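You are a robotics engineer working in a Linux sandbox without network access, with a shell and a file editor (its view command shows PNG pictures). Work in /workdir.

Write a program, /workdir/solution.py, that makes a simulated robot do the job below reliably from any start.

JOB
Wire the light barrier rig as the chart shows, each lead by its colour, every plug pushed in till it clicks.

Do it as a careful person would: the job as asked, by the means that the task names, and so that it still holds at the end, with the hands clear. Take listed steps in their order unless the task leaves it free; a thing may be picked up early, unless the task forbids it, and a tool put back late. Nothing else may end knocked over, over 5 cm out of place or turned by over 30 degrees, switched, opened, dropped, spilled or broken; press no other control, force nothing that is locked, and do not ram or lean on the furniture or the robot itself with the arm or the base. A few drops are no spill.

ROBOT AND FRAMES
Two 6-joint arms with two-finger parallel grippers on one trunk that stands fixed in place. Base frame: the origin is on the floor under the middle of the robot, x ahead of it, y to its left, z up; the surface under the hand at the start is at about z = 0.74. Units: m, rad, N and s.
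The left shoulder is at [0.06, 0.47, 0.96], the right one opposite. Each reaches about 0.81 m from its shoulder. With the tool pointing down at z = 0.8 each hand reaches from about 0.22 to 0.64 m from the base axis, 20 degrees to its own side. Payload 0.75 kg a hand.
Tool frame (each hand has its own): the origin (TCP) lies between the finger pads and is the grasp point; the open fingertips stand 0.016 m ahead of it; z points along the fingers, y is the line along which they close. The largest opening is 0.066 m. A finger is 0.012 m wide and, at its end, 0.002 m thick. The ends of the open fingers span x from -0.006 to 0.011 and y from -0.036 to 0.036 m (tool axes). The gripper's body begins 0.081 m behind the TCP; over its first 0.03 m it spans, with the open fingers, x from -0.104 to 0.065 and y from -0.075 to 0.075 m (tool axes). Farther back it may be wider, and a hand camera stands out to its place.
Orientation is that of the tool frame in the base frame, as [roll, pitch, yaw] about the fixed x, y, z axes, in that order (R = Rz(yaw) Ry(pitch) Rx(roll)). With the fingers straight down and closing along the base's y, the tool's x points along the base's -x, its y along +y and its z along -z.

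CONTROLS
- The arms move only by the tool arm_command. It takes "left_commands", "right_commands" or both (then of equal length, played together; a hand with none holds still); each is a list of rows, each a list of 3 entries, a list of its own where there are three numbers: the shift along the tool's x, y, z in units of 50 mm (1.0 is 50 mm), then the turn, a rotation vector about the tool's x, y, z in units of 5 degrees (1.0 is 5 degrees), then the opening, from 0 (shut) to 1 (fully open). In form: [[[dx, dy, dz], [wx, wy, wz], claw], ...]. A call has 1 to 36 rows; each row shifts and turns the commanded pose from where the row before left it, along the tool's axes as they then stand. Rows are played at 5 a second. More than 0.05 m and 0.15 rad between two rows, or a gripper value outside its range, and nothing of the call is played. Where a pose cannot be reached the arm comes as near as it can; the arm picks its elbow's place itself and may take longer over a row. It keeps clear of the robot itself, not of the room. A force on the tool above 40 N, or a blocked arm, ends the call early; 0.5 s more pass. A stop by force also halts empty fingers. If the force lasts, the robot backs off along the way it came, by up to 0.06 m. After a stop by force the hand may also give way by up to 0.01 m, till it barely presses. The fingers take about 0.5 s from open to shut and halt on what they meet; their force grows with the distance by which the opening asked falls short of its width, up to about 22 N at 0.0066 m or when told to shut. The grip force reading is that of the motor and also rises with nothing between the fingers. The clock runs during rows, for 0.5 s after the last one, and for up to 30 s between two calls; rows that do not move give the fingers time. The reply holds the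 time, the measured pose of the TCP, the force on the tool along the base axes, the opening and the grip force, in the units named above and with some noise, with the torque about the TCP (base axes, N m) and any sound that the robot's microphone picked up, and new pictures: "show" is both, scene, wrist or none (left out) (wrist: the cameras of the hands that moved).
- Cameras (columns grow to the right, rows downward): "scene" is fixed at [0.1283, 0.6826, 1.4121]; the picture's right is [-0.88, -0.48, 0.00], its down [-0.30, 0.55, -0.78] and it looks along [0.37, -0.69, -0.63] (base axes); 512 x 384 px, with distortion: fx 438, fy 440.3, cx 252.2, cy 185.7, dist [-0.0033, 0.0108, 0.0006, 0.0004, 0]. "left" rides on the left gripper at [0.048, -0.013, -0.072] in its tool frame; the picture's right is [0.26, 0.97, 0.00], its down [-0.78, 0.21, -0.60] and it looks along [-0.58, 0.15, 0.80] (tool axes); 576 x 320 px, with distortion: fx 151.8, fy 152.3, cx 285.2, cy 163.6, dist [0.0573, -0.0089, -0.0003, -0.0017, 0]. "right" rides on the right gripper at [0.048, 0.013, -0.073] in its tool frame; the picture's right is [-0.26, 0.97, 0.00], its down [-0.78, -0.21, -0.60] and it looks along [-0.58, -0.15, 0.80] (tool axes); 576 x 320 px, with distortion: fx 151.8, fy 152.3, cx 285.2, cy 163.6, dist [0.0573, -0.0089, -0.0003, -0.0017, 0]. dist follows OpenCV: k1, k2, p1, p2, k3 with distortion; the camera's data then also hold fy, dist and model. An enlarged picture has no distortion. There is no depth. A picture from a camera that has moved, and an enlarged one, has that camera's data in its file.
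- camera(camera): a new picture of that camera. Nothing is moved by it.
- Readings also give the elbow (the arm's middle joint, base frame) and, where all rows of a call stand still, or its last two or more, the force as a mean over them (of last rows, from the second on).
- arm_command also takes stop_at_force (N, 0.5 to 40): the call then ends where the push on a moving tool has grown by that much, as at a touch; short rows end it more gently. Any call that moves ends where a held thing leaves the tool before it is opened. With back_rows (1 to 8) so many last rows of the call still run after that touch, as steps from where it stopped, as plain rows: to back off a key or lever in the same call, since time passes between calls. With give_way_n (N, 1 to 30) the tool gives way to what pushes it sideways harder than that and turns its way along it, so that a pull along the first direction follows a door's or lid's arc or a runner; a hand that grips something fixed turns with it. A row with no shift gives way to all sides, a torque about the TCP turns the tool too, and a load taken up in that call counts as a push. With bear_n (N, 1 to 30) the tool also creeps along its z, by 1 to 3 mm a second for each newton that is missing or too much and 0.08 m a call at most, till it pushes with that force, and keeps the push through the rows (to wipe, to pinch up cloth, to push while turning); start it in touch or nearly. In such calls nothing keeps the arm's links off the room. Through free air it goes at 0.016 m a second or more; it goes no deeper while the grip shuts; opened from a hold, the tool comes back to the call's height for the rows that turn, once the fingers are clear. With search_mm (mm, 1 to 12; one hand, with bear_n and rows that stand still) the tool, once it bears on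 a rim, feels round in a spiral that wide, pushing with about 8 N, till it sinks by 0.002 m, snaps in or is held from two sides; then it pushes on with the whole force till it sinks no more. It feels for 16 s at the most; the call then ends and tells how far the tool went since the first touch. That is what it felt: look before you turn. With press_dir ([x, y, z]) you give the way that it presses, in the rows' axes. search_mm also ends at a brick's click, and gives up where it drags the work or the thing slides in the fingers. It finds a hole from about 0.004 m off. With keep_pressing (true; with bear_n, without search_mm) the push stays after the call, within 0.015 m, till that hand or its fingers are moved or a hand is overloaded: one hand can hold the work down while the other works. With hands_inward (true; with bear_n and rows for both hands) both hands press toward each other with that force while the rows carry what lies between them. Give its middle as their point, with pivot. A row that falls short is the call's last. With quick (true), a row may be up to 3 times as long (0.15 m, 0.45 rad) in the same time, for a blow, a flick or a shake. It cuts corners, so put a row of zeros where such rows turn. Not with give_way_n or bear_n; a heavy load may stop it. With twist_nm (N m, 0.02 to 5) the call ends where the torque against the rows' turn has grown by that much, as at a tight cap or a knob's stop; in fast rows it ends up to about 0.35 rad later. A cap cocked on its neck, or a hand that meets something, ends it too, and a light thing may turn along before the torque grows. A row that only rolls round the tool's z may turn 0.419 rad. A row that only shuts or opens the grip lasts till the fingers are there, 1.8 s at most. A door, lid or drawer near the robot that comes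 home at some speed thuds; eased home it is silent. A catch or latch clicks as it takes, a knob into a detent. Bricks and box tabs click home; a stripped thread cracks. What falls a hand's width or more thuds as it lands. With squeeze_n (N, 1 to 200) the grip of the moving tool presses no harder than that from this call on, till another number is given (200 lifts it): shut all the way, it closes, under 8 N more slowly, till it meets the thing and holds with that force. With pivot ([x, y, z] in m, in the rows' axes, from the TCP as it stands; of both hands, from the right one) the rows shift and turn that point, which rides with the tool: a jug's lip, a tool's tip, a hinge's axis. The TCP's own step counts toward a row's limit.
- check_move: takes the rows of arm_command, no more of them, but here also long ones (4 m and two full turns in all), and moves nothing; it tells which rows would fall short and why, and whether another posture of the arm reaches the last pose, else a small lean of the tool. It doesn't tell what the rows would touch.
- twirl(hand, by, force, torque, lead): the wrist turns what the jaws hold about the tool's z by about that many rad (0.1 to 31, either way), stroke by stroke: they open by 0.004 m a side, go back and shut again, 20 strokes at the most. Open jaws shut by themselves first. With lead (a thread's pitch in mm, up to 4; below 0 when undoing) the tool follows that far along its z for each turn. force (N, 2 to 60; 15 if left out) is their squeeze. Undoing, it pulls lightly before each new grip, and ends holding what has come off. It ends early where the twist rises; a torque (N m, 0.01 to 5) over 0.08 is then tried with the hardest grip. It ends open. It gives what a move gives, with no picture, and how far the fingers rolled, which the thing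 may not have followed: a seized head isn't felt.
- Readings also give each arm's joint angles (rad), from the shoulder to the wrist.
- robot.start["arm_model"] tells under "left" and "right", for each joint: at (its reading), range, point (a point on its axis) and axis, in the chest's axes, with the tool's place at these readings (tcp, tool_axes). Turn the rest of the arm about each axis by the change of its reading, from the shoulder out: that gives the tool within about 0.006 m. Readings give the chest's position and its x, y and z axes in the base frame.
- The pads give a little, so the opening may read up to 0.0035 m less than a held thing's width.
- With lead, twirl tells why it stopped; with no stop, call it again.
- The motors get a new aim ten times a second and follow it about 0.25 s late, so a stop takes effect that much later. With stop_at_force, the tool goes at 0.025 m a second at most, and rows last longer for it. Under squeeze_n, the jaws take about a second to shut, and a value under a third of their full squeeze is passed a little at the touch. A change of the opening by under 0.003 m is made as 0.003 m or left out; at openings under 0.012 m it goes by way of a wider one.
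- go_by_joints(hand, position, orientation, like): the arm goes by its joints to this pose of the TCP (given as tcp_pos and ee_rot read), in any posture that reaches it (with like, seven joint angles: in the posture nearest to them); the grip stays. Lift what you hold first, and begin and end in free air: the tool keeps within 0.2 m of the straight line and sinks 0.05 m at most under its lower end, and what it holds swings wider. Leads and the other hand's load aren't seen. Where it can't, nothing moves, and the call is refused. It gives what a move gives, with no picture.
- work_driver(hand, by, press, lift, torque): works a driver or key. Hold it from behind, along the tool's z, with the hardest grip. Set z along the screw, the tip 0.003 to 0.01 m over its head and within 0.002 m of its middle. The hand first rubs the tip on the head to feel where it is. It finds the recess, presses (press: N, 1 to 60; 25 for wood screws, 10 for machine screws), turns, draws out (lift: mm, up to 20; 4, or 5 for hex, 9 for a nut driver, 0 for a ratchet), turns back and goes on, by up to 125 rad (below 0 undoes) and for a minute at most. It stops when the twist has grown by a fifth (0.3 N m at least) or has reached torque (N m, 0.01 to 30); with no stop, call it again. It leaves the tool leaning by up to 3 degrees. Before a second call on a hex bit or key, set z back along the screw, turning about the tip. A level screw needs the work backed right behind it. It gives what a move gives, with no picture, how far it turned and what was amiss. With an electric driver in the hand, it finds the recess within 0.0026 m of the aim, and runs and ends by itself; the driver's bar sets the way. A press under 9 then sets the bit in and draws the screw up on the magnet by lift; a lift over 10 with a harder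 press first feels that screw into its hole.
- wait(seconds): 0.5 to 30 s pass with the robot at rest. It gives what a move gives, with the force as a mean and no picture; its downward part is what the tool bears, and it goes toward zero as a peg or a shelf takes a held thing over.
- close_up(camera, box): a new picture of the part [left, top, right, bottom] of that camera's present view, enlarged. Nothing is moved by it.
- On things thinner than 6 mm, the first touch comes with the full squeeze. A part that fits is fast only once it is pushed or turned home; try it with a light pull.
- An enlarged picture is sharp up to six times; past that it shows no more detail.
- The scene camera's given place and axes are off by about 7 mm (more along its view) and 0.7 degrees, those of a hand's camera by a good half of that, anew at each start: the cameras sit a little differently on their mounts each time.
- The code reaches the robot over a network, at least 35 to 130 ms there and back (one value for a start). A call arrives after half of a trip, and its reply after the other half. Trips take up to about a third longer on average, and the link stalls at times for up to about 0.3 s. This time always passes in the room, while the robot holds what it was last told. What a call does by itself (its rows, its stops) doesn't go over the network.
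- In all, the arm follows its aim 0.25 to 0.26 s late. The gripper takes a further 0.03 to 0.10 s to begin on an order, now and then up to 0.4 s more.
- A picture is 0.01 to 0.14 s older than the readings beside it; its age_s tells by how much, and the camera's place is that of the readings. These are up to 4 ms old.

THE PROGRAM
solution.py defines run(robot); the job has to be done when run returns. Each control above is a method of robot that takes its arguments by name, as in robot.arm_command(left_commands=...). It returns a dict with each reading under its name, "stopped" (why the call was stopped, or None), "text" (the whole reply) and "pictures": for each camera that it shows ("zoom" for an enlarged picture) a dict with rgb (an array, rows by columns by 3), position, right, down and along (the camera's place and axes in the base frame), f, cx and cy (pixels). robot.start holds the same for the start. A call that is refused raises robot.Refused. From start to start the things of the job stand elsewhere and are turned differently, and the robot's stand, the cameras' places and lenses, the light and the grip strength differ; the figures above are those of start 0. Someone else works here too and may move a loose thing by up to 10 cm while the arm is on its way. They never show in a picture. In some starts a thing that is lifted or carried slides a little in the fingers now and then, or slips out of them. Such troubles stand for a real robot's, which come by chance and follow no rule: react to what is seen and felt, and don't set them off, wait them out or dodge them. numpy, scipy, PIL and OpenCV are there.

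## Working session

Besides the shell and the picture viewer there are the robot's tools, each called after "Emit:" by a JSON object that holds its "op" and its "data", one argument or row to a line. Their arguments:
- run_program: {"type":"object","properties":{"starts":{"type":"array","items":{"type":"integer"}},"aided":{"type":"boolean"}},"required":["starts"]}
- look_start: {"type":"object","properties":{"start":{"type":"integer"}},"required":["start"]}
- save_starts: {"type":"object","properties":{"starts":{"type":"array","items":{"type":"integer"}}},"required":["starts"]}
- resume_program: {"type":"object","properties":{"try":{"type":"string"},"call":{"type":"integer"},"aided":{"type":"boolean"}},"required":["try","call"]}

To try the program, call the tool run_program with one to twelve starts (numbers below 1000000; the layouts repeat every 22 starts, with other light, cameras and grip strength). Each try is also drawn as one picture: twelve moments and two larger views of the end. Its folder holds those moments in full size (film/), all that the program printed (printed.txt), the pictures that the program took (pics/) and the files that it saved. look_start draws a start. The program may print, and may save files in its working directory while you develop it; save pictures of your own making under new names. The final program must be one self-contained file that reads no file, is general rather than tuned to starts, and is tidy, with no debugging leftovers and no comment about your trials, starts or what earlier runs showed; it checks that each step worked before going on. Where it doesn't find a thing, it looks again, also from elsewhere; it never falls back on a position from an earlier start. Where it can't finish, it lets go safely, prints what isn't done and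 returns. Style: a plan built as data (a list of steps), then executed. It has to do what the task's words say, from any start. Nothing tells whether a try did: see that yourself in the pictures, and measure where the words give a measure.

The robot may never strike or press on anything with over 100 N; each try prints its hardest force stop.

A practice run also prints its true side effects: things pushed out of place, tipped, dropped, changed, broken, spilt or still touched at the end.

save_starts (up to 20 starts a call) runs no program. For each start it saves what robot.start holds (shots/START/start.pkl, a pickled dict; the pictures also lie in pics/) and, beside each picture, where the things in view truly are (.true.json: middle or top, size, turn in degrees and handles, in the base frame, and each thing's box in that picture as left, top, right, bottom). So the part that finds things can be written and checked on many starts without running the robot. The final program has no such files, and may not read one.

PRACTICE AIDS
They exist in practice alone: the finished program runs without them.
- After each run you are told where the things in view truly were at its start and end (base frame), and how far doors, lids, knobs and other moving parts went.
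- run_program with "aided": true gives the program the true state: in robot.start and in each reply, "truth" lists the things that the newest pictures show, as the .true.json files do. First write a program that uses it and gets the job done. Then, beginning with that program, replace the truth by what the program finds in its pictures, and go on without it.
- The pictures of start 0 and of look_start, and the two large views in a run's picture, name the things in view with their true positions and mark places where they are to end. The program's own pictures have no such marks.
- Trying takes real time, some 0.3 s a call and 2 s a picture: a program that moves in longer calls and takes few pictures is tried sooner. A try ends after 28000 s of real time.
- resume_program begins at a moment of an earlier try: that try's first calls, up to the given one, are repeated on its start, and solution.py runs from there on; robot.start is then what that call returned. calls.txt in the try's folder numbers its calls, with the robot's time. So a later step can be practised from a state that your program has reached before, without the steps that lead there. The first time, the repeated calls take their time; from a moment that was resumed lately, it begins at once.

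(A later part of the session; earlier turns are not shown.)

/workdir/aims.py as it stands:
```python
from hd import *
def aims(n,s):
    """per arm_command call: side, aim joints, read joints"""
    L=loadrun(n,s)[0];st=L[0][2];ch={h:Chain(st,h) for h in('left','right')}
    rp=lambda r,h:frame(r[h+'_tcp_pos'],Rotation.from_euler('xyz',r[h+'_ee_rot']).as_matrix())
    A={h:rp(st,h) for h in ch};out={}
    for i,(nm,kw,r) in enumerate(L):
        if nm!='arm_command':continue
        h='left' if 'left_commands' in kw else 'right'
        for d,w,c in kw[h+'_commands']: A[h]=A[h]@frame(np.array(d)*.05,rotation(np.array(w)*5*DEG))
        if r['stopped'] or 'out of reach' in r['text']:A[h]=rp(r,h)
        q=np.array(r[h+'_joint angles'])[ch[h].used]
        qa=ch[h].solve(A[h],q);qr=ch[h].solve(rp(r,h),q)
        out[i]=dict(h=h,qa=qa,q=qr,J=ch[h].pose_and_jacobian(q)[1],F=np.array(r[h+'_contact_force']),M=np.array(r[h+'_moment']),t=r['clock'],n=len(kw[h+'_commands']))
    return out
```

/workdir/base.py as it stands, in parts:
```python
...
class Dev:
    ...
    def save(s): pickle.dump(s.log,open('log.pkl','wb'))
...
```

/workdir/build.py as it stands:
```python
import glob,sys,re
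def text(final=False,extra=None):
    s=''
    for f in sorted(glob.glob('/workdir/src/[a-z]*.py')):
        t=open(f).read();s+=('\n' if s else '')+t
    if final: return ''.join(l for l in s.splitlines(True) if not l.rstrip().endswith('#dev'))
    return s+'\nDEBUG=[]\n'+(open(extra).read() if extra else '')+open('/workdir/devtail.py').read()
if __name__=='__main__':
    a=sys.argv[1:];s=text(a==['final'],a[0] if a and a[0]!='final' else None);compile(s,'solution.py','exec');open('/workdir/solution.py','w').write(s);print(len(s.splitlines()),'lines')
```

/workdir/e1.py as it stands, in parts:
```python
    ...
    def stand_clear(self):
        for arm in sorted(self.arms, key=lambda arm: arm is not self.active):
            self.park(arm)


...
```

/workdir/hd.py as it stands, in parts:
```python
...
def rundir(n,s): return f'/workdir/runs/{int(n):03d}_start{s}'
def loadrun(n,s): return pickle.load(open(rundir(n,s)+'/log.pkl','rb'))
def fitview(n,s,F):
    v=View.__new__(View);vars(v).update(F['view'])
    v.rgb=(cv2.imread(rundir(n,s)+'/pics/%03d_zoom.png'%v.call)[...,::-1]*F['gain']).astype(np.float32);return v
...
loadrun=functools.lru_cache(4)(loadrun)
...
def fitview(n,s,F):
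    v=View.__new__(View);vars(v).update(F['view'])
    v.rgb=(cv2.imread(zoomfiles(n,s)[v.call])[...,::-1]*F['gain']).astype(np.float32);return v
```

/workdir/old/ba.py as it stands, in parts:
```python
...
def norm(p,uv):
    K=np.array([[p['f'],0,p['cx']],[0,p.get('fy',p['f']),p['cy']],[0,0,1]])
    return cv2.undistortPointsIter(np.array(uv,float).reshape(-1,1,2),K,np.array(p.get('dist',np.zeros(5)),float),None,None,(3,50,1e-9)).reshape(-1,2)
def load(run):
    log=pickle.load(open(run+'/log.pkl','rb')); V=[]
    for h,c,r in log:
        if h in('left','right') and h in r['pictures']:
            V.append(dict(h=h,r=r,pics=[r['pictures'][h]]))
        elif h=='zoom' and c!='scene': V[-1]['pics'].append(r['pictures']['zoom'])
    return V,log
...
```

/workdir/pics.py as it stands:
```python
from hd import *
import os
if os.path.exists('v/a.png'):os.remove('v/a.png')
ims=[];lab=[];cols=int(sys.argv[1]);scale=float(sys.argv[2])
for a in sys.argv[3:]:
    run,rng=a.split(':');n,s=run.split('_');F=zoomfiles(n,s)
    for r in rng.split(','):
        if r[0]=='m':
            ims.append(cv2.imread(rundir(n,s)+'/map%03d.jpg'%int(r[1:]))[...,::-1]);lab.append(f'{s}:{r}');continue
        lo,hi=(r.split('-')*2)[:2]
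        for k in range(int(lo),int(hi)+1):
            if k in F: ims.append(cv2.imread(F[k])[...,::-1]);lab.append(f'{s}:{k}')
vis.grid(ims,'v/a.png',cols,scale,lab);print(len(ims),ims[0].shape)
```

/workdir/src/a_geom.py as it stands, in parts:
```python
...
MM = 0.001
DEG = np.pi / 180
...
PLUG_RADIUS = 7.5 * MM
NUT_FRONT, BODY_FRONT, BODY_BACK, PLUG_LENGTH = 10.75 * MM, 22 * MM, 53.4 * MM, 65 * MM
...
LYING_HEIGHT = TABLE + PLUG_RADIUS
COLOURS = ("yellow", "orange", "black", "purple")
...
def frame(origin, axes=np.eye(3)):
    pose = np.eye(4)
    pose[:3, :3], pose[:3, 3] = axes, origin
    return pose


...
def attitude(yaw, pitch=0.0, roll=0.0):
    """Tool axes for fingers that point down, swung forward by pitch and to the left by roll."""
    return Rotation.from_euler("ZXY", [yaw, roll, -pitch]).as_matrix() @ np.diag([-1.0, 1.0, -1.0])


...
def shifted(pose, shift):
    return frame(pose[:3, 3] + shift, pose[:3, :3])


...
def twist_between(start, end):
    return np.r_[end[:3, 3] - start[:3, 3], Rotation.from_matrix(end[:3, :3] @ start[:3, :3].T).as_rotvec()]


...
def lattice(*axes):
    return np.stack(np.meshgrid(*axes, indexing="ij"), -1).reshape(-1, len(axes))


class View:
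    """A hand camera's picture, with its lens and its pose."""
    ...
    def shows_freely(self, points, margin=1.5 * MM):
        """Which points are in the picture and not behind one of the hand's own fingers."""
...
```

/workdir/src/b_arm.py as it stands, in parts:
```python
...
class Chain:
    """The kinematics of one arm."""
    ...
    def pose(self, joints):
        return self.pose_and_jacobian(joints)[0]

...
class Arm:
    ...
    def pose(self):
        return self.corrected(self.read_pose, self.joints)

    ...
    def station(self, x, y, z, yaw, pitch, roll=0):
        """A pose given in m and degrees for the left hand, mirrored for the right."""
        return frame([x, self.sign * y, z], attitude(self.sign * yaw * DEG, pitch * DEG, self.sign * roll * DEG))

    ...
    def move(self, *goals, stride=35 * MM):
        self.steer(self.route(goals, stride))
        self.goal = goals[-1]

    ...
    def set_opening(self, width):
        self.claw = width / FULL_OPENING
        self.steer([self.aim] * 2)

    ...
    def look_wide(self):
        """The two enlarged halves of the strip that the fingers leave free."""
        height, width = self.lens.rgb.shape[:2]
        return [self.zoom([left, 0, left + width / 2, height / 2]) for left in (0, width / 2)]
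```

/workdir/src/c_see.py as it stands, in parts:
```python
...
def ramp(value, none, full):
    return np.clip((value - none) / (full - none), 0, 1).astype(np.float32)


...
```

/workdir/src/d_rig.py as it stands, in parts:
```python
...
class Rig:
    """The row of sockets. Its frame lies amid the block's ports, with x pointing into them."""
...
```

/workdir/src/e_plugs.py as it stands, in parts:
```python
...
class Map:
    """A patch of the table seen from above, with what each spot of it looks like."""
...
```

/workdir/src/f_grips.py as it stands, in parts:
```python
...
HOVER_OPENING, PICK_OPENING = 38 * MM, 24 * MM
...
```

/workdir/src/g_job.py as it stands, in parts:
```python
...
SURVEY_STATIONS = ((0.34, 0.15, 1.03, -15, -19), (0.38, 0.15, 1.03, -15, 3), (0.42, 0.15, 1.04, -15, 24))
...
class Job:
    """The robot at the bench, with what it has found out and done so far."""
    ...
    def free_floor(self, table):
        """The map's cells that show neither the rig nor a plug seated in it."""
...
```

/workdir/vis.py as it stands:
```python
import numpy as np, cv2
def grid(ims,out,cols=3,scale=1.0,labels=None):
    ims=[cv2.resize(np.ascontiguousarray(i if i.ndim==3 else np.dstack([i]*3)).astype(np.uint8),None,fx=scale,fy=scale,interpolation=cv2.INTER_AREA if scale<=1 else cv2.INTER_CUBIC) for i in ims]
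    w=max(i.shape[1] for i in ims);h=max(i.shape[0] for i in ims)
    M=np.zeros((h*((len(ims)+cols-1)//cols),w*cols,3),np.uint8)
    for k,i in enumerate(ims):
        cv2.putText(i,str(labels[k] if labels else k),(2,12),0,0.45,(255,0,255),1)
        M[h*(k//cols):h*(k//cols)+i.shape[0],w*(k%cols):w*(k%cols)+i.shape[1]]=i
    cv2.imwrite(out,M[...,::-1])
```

View /workdir/runs/020_start19/film.png

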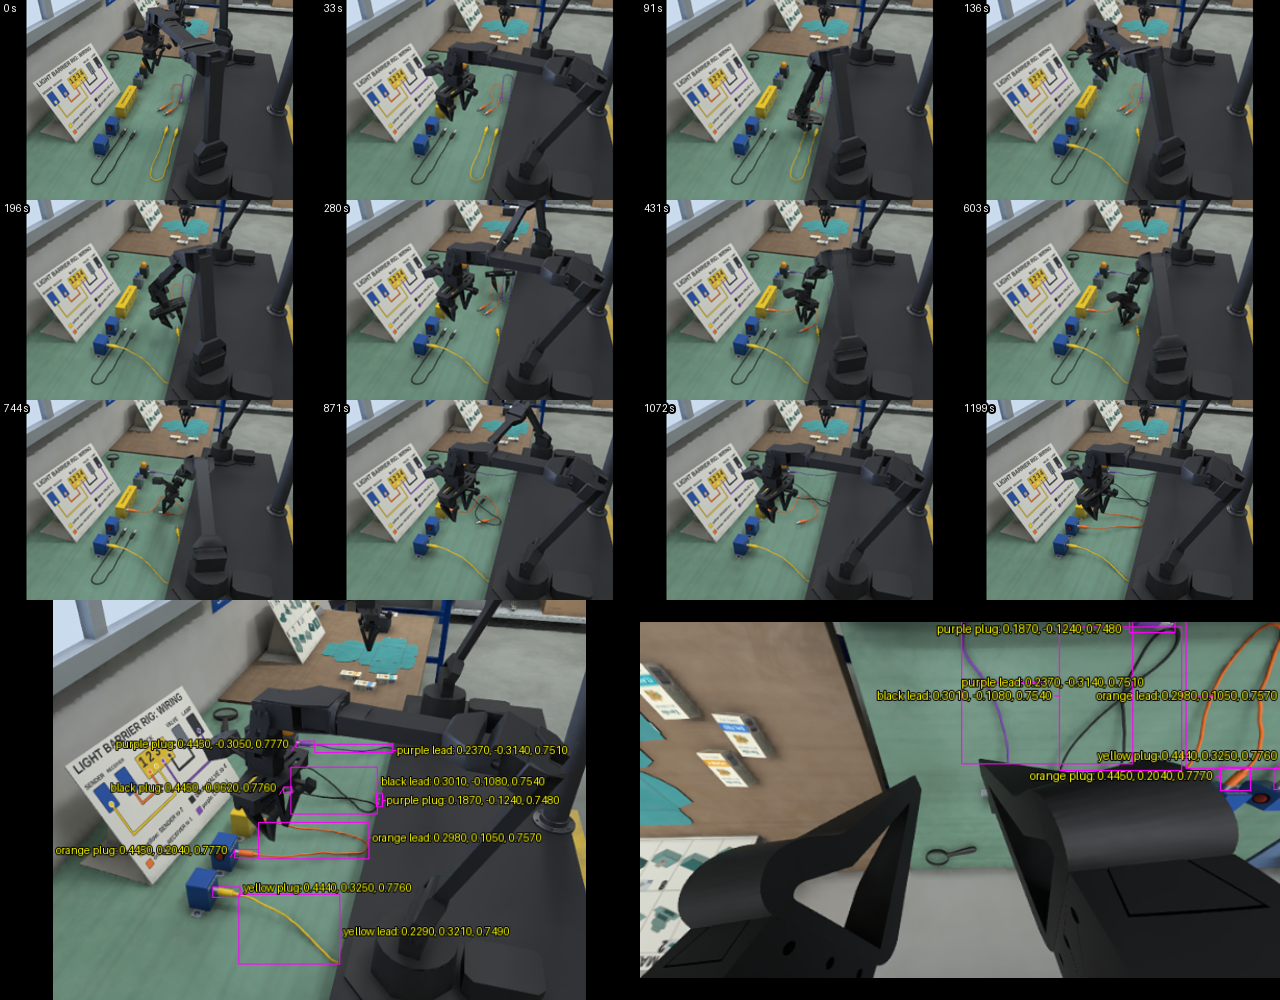

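```bash
cd /workdir && cat > x1.py <<'E'
def run(robot):
    job=Job(robot)
    job.stand_clear()
    arm=job.arms[1];arm.set_opening(PICK_OPENING)
    def scan(T0,d,n=34):
        poses=[shifted(T0,d*i) for i in range(n)]
        rows=[]
        for a,b in zip([arm.aim]+poses,poses):
            t=twist_between(np.eye(4),inv(a)@b);rows.append([(t[:3]/.05).tolist(),(t[3:]/(5*DEG)).tolist(),float(arm.claw)])
        return robot.check_move(left_commands=rows)['text']
    R=[]
    for y,z,yaw,pitch,roll in [(.2,z,yaw,0,0) for yaw in (0,-90,-170) for z in (.70,.758,.80,.84,.88,.92)]+[(.15,z,-90,p,r) for p in(0,20) for r in (10,20,30,40,50) for z in(.755,.80)]+[(.15,.758,0,p,0) for p in (20,-15,-30,-45)]+[(.15,.758,-170,p,0) for p in (15,30)]+[(.15,.758,-45,p,r) for p,r in((20,0),(0,0),(0,20),(-15,20))]+[(y,.758,0,20,0) for y in (.1,.06,.02,-.02,-.06)]+[(y,.758,0,0,0) for y in (.1,.06,.02,-.02,-.06)]+[(y,.758,-90,20,0) for y in (.1,.05,0,-.05,-.1)]:
        t=scan(frame([.38 if y<.12 else .30,y,z],attitude(yaw*DEG,pitch*DEG,roll*DEG)),np.array([-.005,0,0]))
        R.append(((y,z,yaw,pitch,roll),t))
    pickle.dump(R,open('scan.pkl','wb'))
    for st in ((.3,.2,1.03,-15,-30),(.4,.2,.92,-15,-55),(.36,.2,.84,-15,-50)):
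        try: arm.move(arm.station(*st));arm.look_wide()
        except Setback as e: print(e)
E
python build.py x1.py
```

```text
1301 lines
```

Emit:
{"op": "run_program", "data": {
  "starts": [19,3],
  "aided": true
}}

```text
start 19: the program ran to its end; ended at 21 s after 73 calls; force stops 0; side effects: none; picture: runs/021_start19/film.png
truly, at the start (base frame, m): yellow lead middle [0.239, 0.301, 0.743]; yellow plug middle [0.212, 0.143, 0.747], turned 171.0 degrees; yellow plug middle [0.259, 0.142, 0.747], turned 9.0 degrees; orange lead middle [0.27, -0.149, 0.743]; orange plug middle [0.275, 0.012, 0.747], turned 144.0 degrees; orange plug middle [0.314, -0.011, 0.747], turned -27.0 degrees; black lead middle [0.434, 0.369, 0.743]; black plug middle [0.394, 0.214, 0.747], turned 162.0 degrees; black plug middle [0.44, 0.209, 0.747], turned 166.0 degrees; purple lead middle [0.225, -0.27, 0.743]; purple plug middle [0.187, -0.114, 0.747], turned 178.0 degrees; purple plug middle [0.233, -0.11, 0.747], turned 14.0 degrees; wiring chart middle [0.685, 0.093, 0.873], turned -97.0 degrees
truly, at the end (base frame, m): yellow lead middle [0.239, 0.301, 0.743]; yellow plug middle [0.212, 0.143, 0.747], turned 171.0 degrees; yellow plug middle [0.259, 0.142, 0.747], turned 9.0 degrees; orange lead middle [0.27, -0.149, 0.743]; orange plug middle [0.275, 0.012, 0.747], turned 144.0 degrees; orange plug middle [0.314, -0.011, 0.747], turned -27.0 degrees; black lead middle [0.434, 0.369, 0.743]; black plug middle [0.394, 0.214, 0.747], turned 162.0 degrees; black plug middle [0.44, 0.209, 0.747], turned 166.0 degrees; purple lead middle [0.225, -0.27, 0.743]; purple plug middle [0.187, -0.114, 0.747], turned 178.0 degrees; purple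 plug middle [0.233, -0.11, 0.747], turned 14.0 degrees; wiring chart middle [0.685, 0.093, 0.873], turned -97.0 degrees

start 3: the program ran to its end; ended at 15 s after 73 calls; force stops 0; side effects: none; picture: runs/021_start3/film.png
truly, at the start (base frame, m): yellow lead middle [0.274, 0.339, 0.743]; yellow plug middle [0.211, 0.192, 0.747], turned 157.0 degrees; yellow plug middle [0.256, 0.18, 0.747], turned -5.0 degrees; orange lead middle [0.41, -0.189, 0.743]; orange plug middle [0.32, -0.064, 0.747], turned -150.0 degrees; orange plug middle [0.357, -0.038, 0.747], turned 38.0 degrees; black lead middle [0.428, 0.305, 0.743]; black plug middle [0.359, 0.166, 0.747], turned 139.0 degrees; black plug middle [0.399, 0.145, 0.747], turned 150.0 degrees; purple lead middle [0.28, -0.297, 0.743]; purple plug middle [0.237, -0.143, 0.747], turned 32.0 degrees; wiring chart middle [0.668, -0.07, 0.873], turned -90.0 degrees
truly, at the end (base frame, m): yellow lead middle [0.274, 0.339, 0.743]; yellow plug middle [0.211, 0.192, 0.747], turned 157.0 degrees; yellow plug middle [0.256, 0.18, 0.747], turned -5.0 degrees; orange lead middle [0.41, -0.189, 0.743]; orange plug middle [0.32, -0.064, 0.747], turned -150.0 degrees; orange plug middle [0.357, -0.038, 0.747], turned 38.0 degrees; black lead middle [0.428, 0.305, 0.743]; black plug middle [0.359, 0.166, 0.747], turned 139.0 degrees; black plug middle [0.399, 0.145, 0.747], turned 150.0 degrees; purple lead middle [0.28, -0.297, 0.743]; purple plug middle [0.195, -0.162, 0.747], turned -164.0 degrees; purple plug middle [0.237, -0.143, 0.747], turned 32.0 degrees; wiring chart middle [0.668, -0.07, 0.873], turned -90.0 degrees
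```

```bash
cd /workdir && cat > t1.py <<'E'
import pickle,re
A,B=[pickle.load(open(f'runs/021_start{s}/scan.pkl','rb')) for s in (19,3)]
print(A[1][1][:500])
def first(k,t):
    m=re.search(r'rows? (\d+)[^:]*: ([^;]*)',t)
    return (round((380 if k[0]<.12 else 300)-5*(int(m[1])-1)),m[2][-5:]) if m else None
print('; '.join('%s %s %s'%(' '.join(map(str,k)),first(k,t),(first(k,u) or [0])[0]) for (k,t),(_,u) in zip(A,B)).replace("'",''))
E
python t1.py; python pics.py 2 0.8 021_19:60-80
```

```text
left hand would fall short: row 16, 17, 18, 19, 20, 21, 22, 23, 24, 25, 26, 27, 28, 29, 30, 31, 32, 33, 34 (row 16: the arm would meet the robot's body; short by 0.007 m and 0.0 rad; no clear posture reaches the last pose from here)
0.2 0.7 0 0 0 (235,  body) 235; 0.2 0.758 0 0 0 (225,  body) 225; 0.2 0.8 0 0 0 (190,  body) 190; 0.2 0.84 0 0 0 (180,  body) 180; 0.2 0.88 0 0 0 None 0; 0.2 0.92 0 0 0 None 0; 0.2 0.7 -90 0 0 (245,  body) 245; 0.2 0.758 -90 0 0 (245,  body) 240; 0.2 0.8 -90 0 0 (205,  body) 205; 0.2 0.84 -90 0 0 (185,  body) 185; 0.2 0.88 -90 0 0 None 0; 0.2 0.92 -90 0 0 None 0; 0.2 0.7 -170 0 0 (285,  body) 285; 0.2 0.758 -170 0 0 (200,  body) 200; 0.2 0.8 -170 0 0 (195,  body) 195; 0.2 0.84 -170 0 0 (175,  body) 175; 0.2 0.88 -170 0 0 None 0; 0.2 0.92 -170 0 0 None 0; 0.15 0.755 -90 0 10 (260,  body) 260; 0.15 0.8 -90 0 10 (210,  body) 210; 0.15 0.755 -90 0 20 (275,  body) 275; 0.15 0.8 -90 0 20 (220,  body) 220; 0.15 0.755 -90 0 30 (285,  body) 285; 0.15 0.8 -90 0 30 (275,  body) 275; 0.15 0.755 -90 0 40 (290,  body) 290; 0.15 0.8 -90 0 40 (290,  body) 290; 0.15 0.755 -90 0 50 (300,  body) 300; 0.15 0.8 -90 0 50 (295,  body) 295; 0.15 0.755 -90 20 10 (260,  body) 260; 0.15 0.8 -90 20 10 (215,  body) 215; 0.15 0.755 -90 20 20 (275,  body) 275; 0.15 0.8 -90 20 20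 (220,  body) 220; 0.15 0.755 -90 20 30 (285,  body) 285; 0.15 0.8 -90 20 30 (275,  body) 275; 0.15 0.755 -90 20 40 (290,  body) 290; 0.15 0.8 -90 20 40 (290,  body) 290; 0.15 0.755 -90 20 50 (300,  body) 300; 0.15 0.8 -90 20 50 (295,  body) 295; 0.15 0.758 0 20 0 (260,  body) 260; 0.15 0.758 0 -15 0 (185,  body) 185; 0.15 0.758 0 -30 0 (180,  body) 180; 0.15 0.758 0 -45 0 (175,  body) 175; 0.15 0.758 -170 15 0 (190,  body) 190; 0.15 0.758 -170 30 0 (180,  body) 180; 0.15 0.758 -45 20 0 (250,  body) 250; 0.15 0.758 -45 0 0 (220,  body) 215; 0.15 0.758 -45 0 20 (255,  body) 255; 0.15 0.758 -45 -15 20 (235,  body) 235; 0.1 0.758 0 20 0 (260,  body) 260; 0.06 0.758 0 20 0 (260,  body) 260; 0.02 0.758 0 20 0 (260,  body) 260; -0.02 0.758 0 20 0 (260,  body) 260; -0.06 0.758 0 20 0 (260,  body) 260; 0.1 0.758 0 0 0 (225,  body) 225; 0.06 0.758 0 0 0 (225,  body) 225; 0.02 0.758 0 0 0 (225,  body) 225; -0.02 0.758 0 0 0 (225,  body) 0; -0.06 0.758 0 0 0 (380, lder)) 380; 0.1 0.758 -90 20 0 (245,  body) 245; 0.05 0.758 -90 20 0 (245,  body) 245; 0 0.758 -90 20 0 (245,  body) 245; -0.05 0.758 -90 20 0 (245,  body) 245; -0.1 0.758 -90 20 0 (245,  body) 245
4 (320, 576, 3)
```

View /workdir/v/a.png

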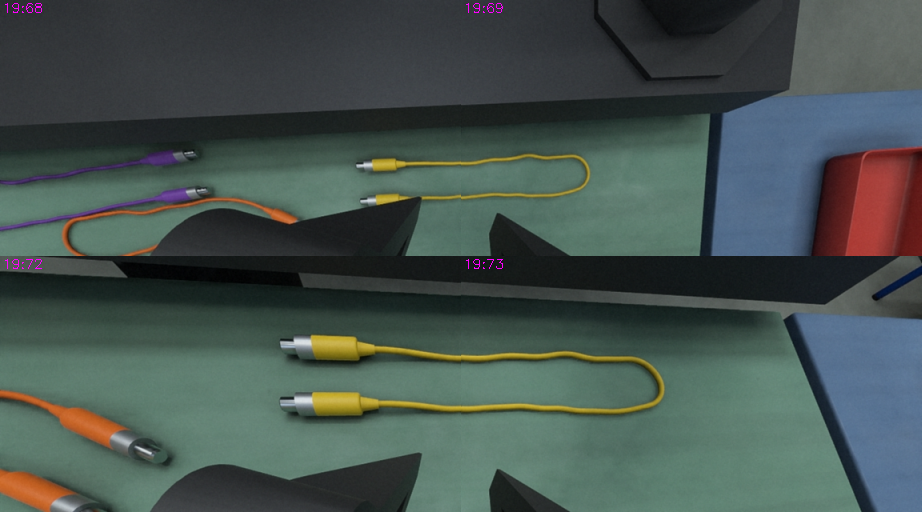

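```bash
cd /workdir && cat > maps.py <<'E'
from hd import *
import os
if os.path.exists('v/a.png'):os.remove('v/a.png')
ims=[];lab=[]
for a in sys.argv[4:]:
    s,r=a.split(':')
    for k in r.split(','):
        im=cv2.imread(rundir(sys.argv[3],s)+'/map%03d.jpg'%int(k))[...,::-1]
        ims.append(np.ascontiguousarray(np.rot90(im[25:-35])));lab.append(f'{s}:{k}')
vis.grid(ims,'v/a.png',int(sys.argv[1]),float(sys.argv[2]),lab)
E
python maps.py 4 0.8 20 6:87,186,368,502 3:88,151,225,471 20:85,274,308,508 5:85,283,382,444
```

```text
(no output)
```

View /workdir/v/a.png

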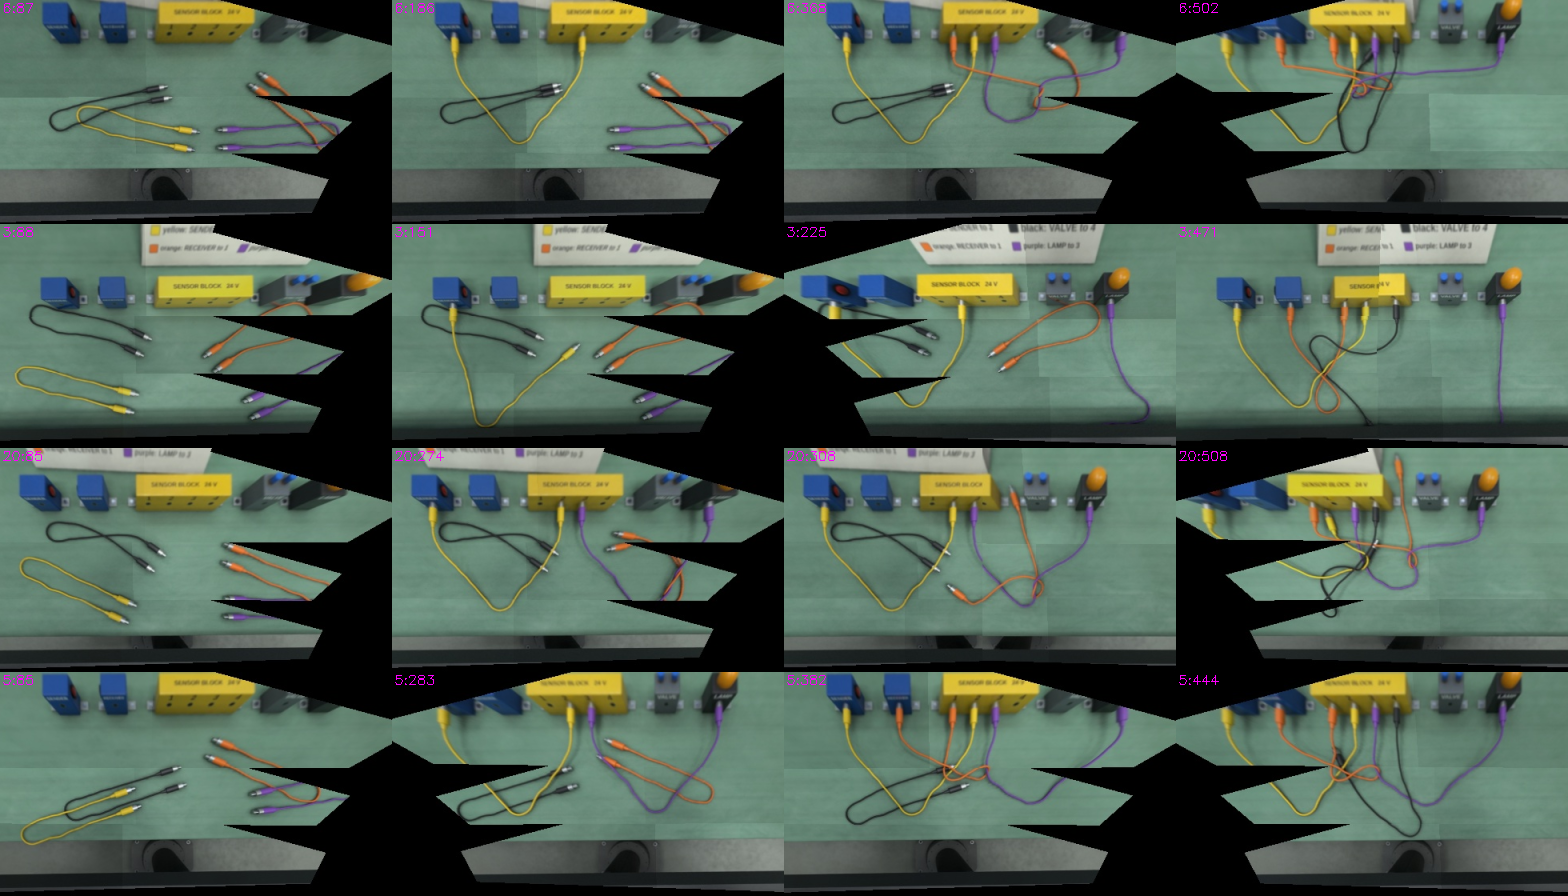

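```bash
cd /workdir && cat > tr.py <<'E'
from aims import *
np.set_printoptions(precision=0)
for a in sys.argv[2:]:
    s,r=a.split(':');lo,hi=map(int,r.split('-'));L=loadrun(sys.argv[1],s)[0];O=aims(sys.argv[1],s);ch={h:Chain(L[0][2],h) for h in('left','right')}
    for i in range(lo,hi+1):
        if i in O:
            o=O[i];h=o['h'];r=L[i][2]
            print(s,i,h[0],o['n'],re.sub(r'\.? +',' ','%s aim %s F %s'%(np.array(r[h+'_tcp_pos'])*1e3,None if o['qa'] is None else ch[h].pose(o['qa'])[:3,3]*1e3,o['F'])),'op %.1f'%(r[h+'_opening']*1e3),r.get('heard') or '',(r['stopped'] or '')[11:60])
E
python tr.py 20 1:333-337 2:359-364 20:430-434 7:308-311; python pics.py 4 0.62 020_1:327,329 020_2:353,355 020_20:424,426 020_7:302,304
```

```text
1 333 r 2 [ 430 -176 758.] aim [ 432 -182 757.] F [-4 -5 6.] op 13.6  
1 334 r 13 [359 24 782.] aim [320 39 767.] F [ 5 -10 14.] op 13.9  
1 335 r 1 [355 25 761.] aim [289 53 750.] F [ 11 -14 11.] op 13.8  
1 336 r 1 [362 21 760.] aim [362 21 760.] F [ 6 10 0.] op 13.8  row 1 (right hand): the arm was blocked; the comm
1 337 r 8 [352 25 776.] aim [320 39 767.] F [ 9 -2 5.] op 13.6  
2 359 l 2 [394 15 757.] aim [394 18 752.] F [-3 3 5.] op 14.1  
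2 360 l 4 [366 50 760.] aim [365 48 768.] F [ 10 -13 -8.] op 15.2  
2 361 l 17 [332 21 776.] aim [299 4 769.] F [8 3 4.] op 14.1  
2 362 l 1 [329 21 763.] aim [272 -12 758.] F [10 18 6.] op 14.1  
2 363 l 1 [329 20 762.] aim [329 20 762.] F [11 16 6.] op 14.1  
2 364 l 7 [331 21 812.] aim [331 21 813.] F [ 3 -1 -0.] op 14.1  row 6 (left hand): the arm was blocked; the comma
20 430 l 2 [416 104 757.] aim [403 101 748.] F [-1 4 8.] op 14.0  
20 431 l 32 [414 -5 771.] aim [380 -31 770.] F [-2 18 7.] op 14.0  
20 432 l 1 [416 -10 769.] aim [355 -56 772.] F [ 8 11 6.] op 14.0  
20 433 l 1 [421 -5 762.] aim [421 -5 762.] F [ 3 -3 1.] op 14.0  row 1 (left hand): the force on the tool passed i
20 434 l 8 [407 -11 775.] aim [380 -31 770.] F [3 9 5.] op 14.0  
7 308 l 2 [498 73 762.] aim [500 77 758.] F [-5 5 5.] op 13.6  
7 309 l 4 [472 48 766.] aim [465 43 763.] F [-12 18 4.] op 13.6  
7 310 l 14 [406 83 827.] aim [406 83 827.] F [ 4 -2 2.] op 13.7  row 12 (left hand): the force on the tool passed 
7 311 l 8 [328 54 774.] aim [326 53 770.] F [ 2 -1 5.] op 13.7 pop, pop 
8 (320, 576, 3)
```

View /workdir/v/a.png

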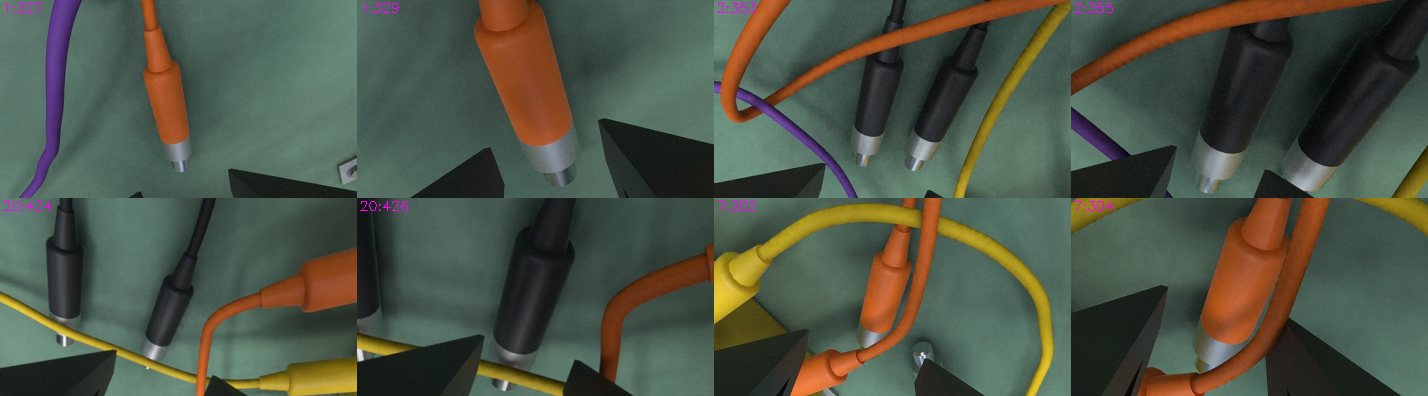

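```bash
cd /workdir && cat > t1.py <<'E'
from hd import *
cams=[]
for s in (0,1,2,3,4,5,6,7,8,19,20,21):
    M=loadrun(20,s)[2];got={}
    for m in M:
        if m['pose'] is None:
            v=m['views'][:2];got.setdefault(np.sign(v[0]['view']['tool'][1,3]),v)
    cams+=list(got.items())
pickle.dump(cams,open('v/cams.pkl','wb'))
E
python t1.py; cat > t2.py <<'E'
from hd import *
cams=pickle.load(open('v/cams.pkl','rb'))
G=lattice(np.arange(.17,.62,.01),np.arange(-.3,.46,.02),[LYING_HEIGHT])
def cover(sts):
    out=[]
    for sg,vs in cams:
        seen=np.zeros(len(G),bool)
        for x,y,z,yaw,p,r in sts:
            T=frame([x,sg*y,z],attitude(sg*yaw*DEG,p*DEG,sg*r*DEG))
            for d in vs:
                v=View.__new__(View);vars(v).update(d['view']);v.rgb=np.zeros((320,576,3));v.pose=T@inv(v.tool)@v.pose;v.tool=T;v.origin,v.axes=v.pose[:3,3],v.pose[:3,:3]
                seen|=v.shows_freely(G*[1,sg,1])
        out.append([seen.mean(),seen[G[:,1]>-.11].mean()])
    return np.mean(out,0),np.min(out,0)
def level(x,y,z,p,r=0):
    A=Rotation.from_euler('YXZ',[-p*DEG,r*DEG,-15*DEG]).as_euler('ZXY')/DEG
    return (x,y,z,round(A[0]),round(-A[2]),round(A[1]))
print(cover([s+(0,) for s in SURVEY_STATIONS]))
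for z in (1.03,1.08):
 for r in (0,-15,15):
  for ps in ((-15,3,21),(-16,-3,10,23)):
    sts=[level(x,.13,z,p,r) for x,p in zip(np.linspace(.35,.41,len(ps)),ps)]
    print(z,r,ps,*cover(sts))
print(sts)
for sg,vs in cams[:8]: print(sg,(inv(vs[0]['view']['tool'])@vs[0]['view']['pose'])[:3,3]*1e3)
E
python t2.py; python pics.py 2 0.7 020_6:83-84
```

```text
(array([0.947, 0.996]), array([0.901, 0.985]))
1.03 0 (-15, 3, 21) [0.938 0.991] [0.896 0.981]
1.03 0 (-16, -3, 10, 23) [0.96  0.996] [0.935 0.987]
1.03 -15 (-15, 3, 21) [0.989 0.993] [0.97  0.985]
1.03 -15 (-16, -3, 10, 23) [0.996 0.997] [0.985 0.991]
1.03 15 (-15, 3, 21) [0.739 0.94 ] [0.698 0.906]
1.03 15 (-16, -3, 10, 23) [0.775 0.969] [0.742 0.951]
1.08 0 (-15, 3, 21) [0.978 1.   ] [0.947 0.998]
1.08 0 (-16, -3, 10, 23) [0.99 1.  ] [0.977 1.   ]
1.08 -15 (-15, 3, 21) [1. 1.] [0.999 1.   ]
1.08 -15 (-16, -3, 10, 23) [1. 1.] [1. 1.]
1.08 15 (-15, 3, 21) [0.804 0.975] [0.758 0.945]
1.08 15 (-16, -3, 10, 23) [0.843 0.993] [0.806 0.983]
[(np.float64(0.35), 0.13, 1.08, -19, -20, 10), (np.float64(0.37), 0.13, 1.08, -16, -7, 14), (np.float64(0.38999999999999996), 0.13, 1.08, -13, 6, 17), (np.float64(0.41), 0.13, 1.08, -9, 20, 19)]
1.0 [ 55.396 -11.382 -74.731]
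-1.0 [ 43.392  14.629 -70.299]
1.0 [ 45.324 -16.312 -76.09 ]
-1.0 [ 48.831  10.59  -74.871]
1.0 [ 47.384 -15.864 -75.954]
-1.0 [ 42.431  12.019 -67.964]
1.0 [ 43.228 -10.945 -71.901]
-1.0 [ 49.141  10.695 -74.886]
2 (320, 576, 3)
```

View /workdir/v/a.png

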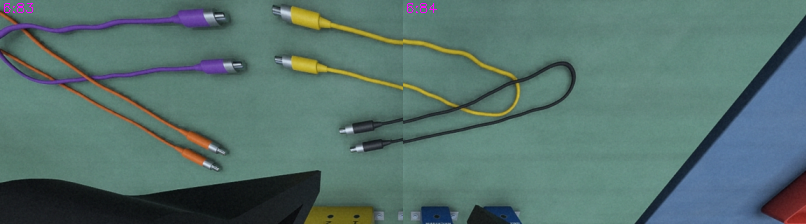

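```bash
cd /workdir && cat > mk.py <<'E'
from hd import *
import hd
class J(Job):
    def __init__(s,m):
        s.rig=Rig.__new__(Rig);s.rig.pose=m['rig'];s.seated=m['seated'];s.wiring=tuple('yellow orange orange yellow purple black black purple'.split())
def getmap(n,s,m):
    V=[fitview(n,s,v) for v in m['views']]
    return J(m),(Map(V,frame([0.39,0,LYING_HEIGHT]),.56,1.1,2*MM) if m['pose'] is None else Map(V,m['pose'],.14,.14,MM)),V
def mapat(n,s,call): 
    m=next(m for m in loadrun(n,s)[2] if m['call']==call);return (m,*getmap(n,s,m))
def starts(n): return sorted(int(d.split('start')[1]) for d in glob.glob(f'/workdir/runs/{int(n):03d}_*'))
E
cat > t2.py <<'E'
from mk import *
def feats(M,colour):
    span=np.arange(-int(30*MM/M.cell),int(30*MM/M.cell)+1)*M.cell;x,y=np.meshgrid(span,span)
    middle=(BODY_FRONT+BODY_BACK)/2;out=[]
    for turn in np.arange(0,360,7.5)*DEG:
        back,side=middle-x*np.cos(turn)-y*np.sin(turn),y*np.cos(turn)-x*np.sin(turn)
        def patch(a,b,c,d):
            w=ramp(np.minimum.reduce([back-a,b-back,side-c,d-side]),-M.cell/2,M.cell/2);return w/w.sum()
        R=PLUG_RADIUS;body=patch(BODY_FRONT,BODY_BACK,-R+MM,R-MM);l=patch(NUT_FRONT,BODY_BACK,R+3*MM,R+8*MM);r=patch(NUT_FRONT,BODY_BACK,-R-8*MM,-R-3*MM);nut=patch(NUT_FRONT,BODY_FRONT-MM,-R+2*MM,R-2*MM)
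        f=lambda k,w:cv2.filter2D(M.kinds[k],-1,w)
        out.append([f(colour,body),f(colour,(l+r)/2),f(colour,nut),f('bright',nut),f('mat',l),f('mat',r),f('mat',body),f('mat',nut)])
    return np.array(out)
rows=[]
for s in starts(20):
    last=None
    for m in loadrun(20,s)[2]:
        if m['pose'] is not None: continue
        key=sorted((n,round(c[0],2),round(c[1],2)) for n,c in m['truth'] if c[2]<.765 and n[:5]=='black'),len(m['seated'])
        if key==last: continue
        last=key;job,M,V=getmap(20,s,m);free=job.free_floor(M)*M.on_mat
        for colour in {'black',m['colour']}:
            F=feats(M,colour);S=F[:,0]-.7*F[:,1]-.3*F[:,2]+.4*F[:,3];b=S.argmax(0);sc=S.max(0)*free
            T=[np.array(c) for n,c in m['truth'] if n.startswith(colour)]
            while sc.max()>.45:
                c=np.unravel_index(sc.argmax(),sc.shape);p=M.grid[c]
                d=min([norm(t[:2]-p[:2])+(t[2]>.765) for t in T]+[9])
                rows.append((s,m['call'],COLOURS.index(colour),d,*p[:2],sc[c],*F[b[c],:,c[0],c[1]],*M.eyes[c]))
                sc[norm(M.grid-p,axis=-1)<.024]=0
np.save('v/rows.npy',rows)
E
time python t2.py; cat > t3.py <<'E'
import numpy as np
np.set_printoptions(suppress=True,linewidth=200,precision=2)
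R=np.load('v/rows.npy');t=R[:,3]<.016;f=R[:,3]>.04
b,fl,cn,br,ml,mr,mb,mn=R[:,7:15].T
xs=R[:,4]+(R[:,15]-R[:,4])*(.84-.7475)/(R[:,17]-.7475)
for nm,S in dict(old=R[:,6],a=R[:,6]+.4*np.minimum(ml,mr),b=np.sqrt(np.maximum(b-.7*fl,0)*(br+.1))*(.5+.5*np.minimum(ml,mr)),c=b+.6*br+.4*(ml+mr)-.5*mb-.5*mn-.3*cn).items():
  for k,sel in (('black',R[:,2]==2),('other',R[:,2]!=2)):
    print(nm,k,(t&sel).sum(),'true',np.percentile(S[t&sel],[0,2,5,10,25,50]),'false',np.sort(S[f&sel])[::-1][[0,1,3,7,15]] if (f&sel).sum()>15 else np.sort(S[f&sel])[::-1])
print(R[f][np.argsort(-S[f])[:8]][:,:15]);print(xs[f][np.argsort(-R[f,6])[:20]],xs[t].min())
E
python t3.py
```

```text
old black 210 true [0.52 0.56 0.68 0.81 1.05 1.17] false [1.34 1.14 1.14 1.07 1.04]
old other 105 true [0.46 0.66 0.94 1.07 1.28 1.32] false [0.83 0.82 0.8  0.76 0.71]
a black 210 true [0.52 0.71 0.81 0.99 1.28 1.56] false [1.34 1.15 1.14 1.09 1.07]
a other 105 true [0.68 0.78 1.01 1.3  1.51 1.71] false [1.15 1.09 1.03 1.01 0.95]
b black 210 true [0.22 0.32 0.35 0.42 0.61 0.9 ] false [0.53 0.52 0.51 0.51 0.49]
b other 105 true [0.22 0.26 0.33 0.59 0.75 0.97] false [0.63 0.58 0.52 0.48 0.42]
c black 210 true [0.81 0.96 1.18 1.41 1.74 2.04] false [1.93 1.93 1.83 1.7  1.65]
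c other 105 true [0.76 1.15 1.29 1.75 2.05 2.26] false [1.55 1.45 1.42 1.29 1.24]
[[ 20.   508.     2.     0.59   0.22  -0.55   1.14   1.     0.35   0.01   0.98   0.01   0.86   0.     0.  ]
 [ 20.   211.     2.     0.69   0.22  -0.55   1.14   1.     0.35   0.01   0.98   0.01   0.86   0.    -0.  ]
 [ 20.   802.     2.     0.59   0.22  -0.54   1.13   0.98   0.36   0.     0.99   0.     0.86   0.01  -0.  ]
 [  8.   202.     2.     0.8    0.26  -0.5    1.34   0.98   0.05   0.01   0.99  -0.     0.66   0.    -0.  ]
 [ 20.   508.     2.     0.26   0.18  -0.1    0.98   0.98   0.49   0.02   0.89   0.02   0.74   0.04   0.  ]
 [ 20.   802.     2.     0.26   0.17  -0.1    0.97   0.95   0.48   0.     0.89   0.03   0.73   0.11   0.04]
 [  1.   252.     2.     0.29   0.18  -0.11   0.92   0.94   0.54   0.02   0.9    0.25   0.5    0.07   0.06]
 [  1.   217.     2.     0.29   0.18  -0.1    0.93   0.93   0.51   0.01   0.91   0.19   0.67   0.13   0.09]]
[0.28 0.22 0.24 0.24 0.25 0.22 0.22 0.22 0.22 0.22 0.22 0.22 0.23 0.23 0.22 0.21 0.22 0.23 0.22 0.22] 0.197778480894386
real	9m22.552s
user	8m50.587s
sys	0m32.484s
```

```bash
cd /workdir && cat > t2.py <<'E'
from mk import *
np.set_printoptions(precision=2)
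R=np.load('v/rows.npy');ok=np.ones(len(R));sel=((R[:,3]>.04)&(R[:,6]>.65))|((R[:,3]<.016)&(R[:,6]<1.0))
for s,c in sorted({tuple(r) for r in R[sel,:2].astype(int)}):
    m,job,M,V=mapat(20,s,c)
    cl=cv2.morphologyEx((M.kinds['mat']>.5).astype(np.uint8),cv2.MORPH_OPEN,np.ones((3,3),np.uint8))
    cl=cv2.morphologyEx(cl,cv2.MORPH_CLOSE,np.ones((21,21),np.uint8))
    for i in np.flatnonzero((R[:,0]==s)&(R[:,1]==c)): ok[i]=cl.flat[norm(M.grid[...,:2]-R[i,4:6],axis=-1).argmin()]
t=R[:,3]<.016;f=(R[:,3]>.04)&(ok>0)
print('true lost',R[t&(ok==0)][:,[0,1,2,4,5,6]][:8]);print(R[f][np.argsort(-R[f,6])[:12]][:,:15])
E
time python t2.py
```

```text
true lost [[  0.   429.     2.     0.56   0.12   1.32]
 [  7.   594.     2.     0.56   0.     0.53]
 [ 21.   391.     1.     0.45  -0.26   0.93]]
[[ 20.   508.     2.     0.59   0.22  -0.55   1.14   1.     0.35   0.01   0.98   0.01   0.86   0.     0.  ]
 [ 20.   211.     2.     0.69   0.22  -0.55   1.14   1.     0.35   0.01   0.98   0.01   0.86   0.    -0.  ]
 [ 20.   802.     2.     0.59   0.22  -0.54   1.13   0.98   0.36   0.     0.99   0.     0.86   0.01  -0.  ]
 [  4.   199.     2.     0.25   0.2   -0.16   1.08   0.8    0.05   0.02   0.8    0.92   0.     0.     0.  ]
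 [ 20.   472.     2.     0.25   0.19   0.17   1.07   0.77   0.04   0.01   0.81   0.     0.94   0.     0.  ]
 [ 20.   449.     2.     0.17   0.19   0.17   1.07   0.78   0.03   0.03   0.78   0.     0.92   0.     0.  ]
 [  4.    84.     2.     0.26   0.19   0.17   1.06   0.81   0.03   0.07   0.74   0.01   0.15  -0.     0.  ]
 [  4.   421.     2.     0.17   0.2   -0.16   1.06   0.77   0.03   0.03   0.8    0.92   0.     0.     0.  ]
 [  1.   217.     2.     0.32   0.19  -0.16   1.05   0.76   0.02   0.02   0.79   0.95   0.     0.02  -0.  ]
 [  4.   272.     2.     0.24   0.2   -0.16   1.05   0.81   0.06   0.05   0.74   0.92   0.     0.     0.  ]
 [  4.   236.     2.     0.25   0.2   -0.16   1.05   0.79   0.05   0.05   0.75   0.92   0.     0.     0.  ]
 [  1.   252.     2.     0.32   0.19  -0.16   1.05   0.76   0.05   0.02   0.81   0.95   0.     0.01   0.  ]]
real	0m37.287s
user	0m34.436s
sys	0m3.574s
```

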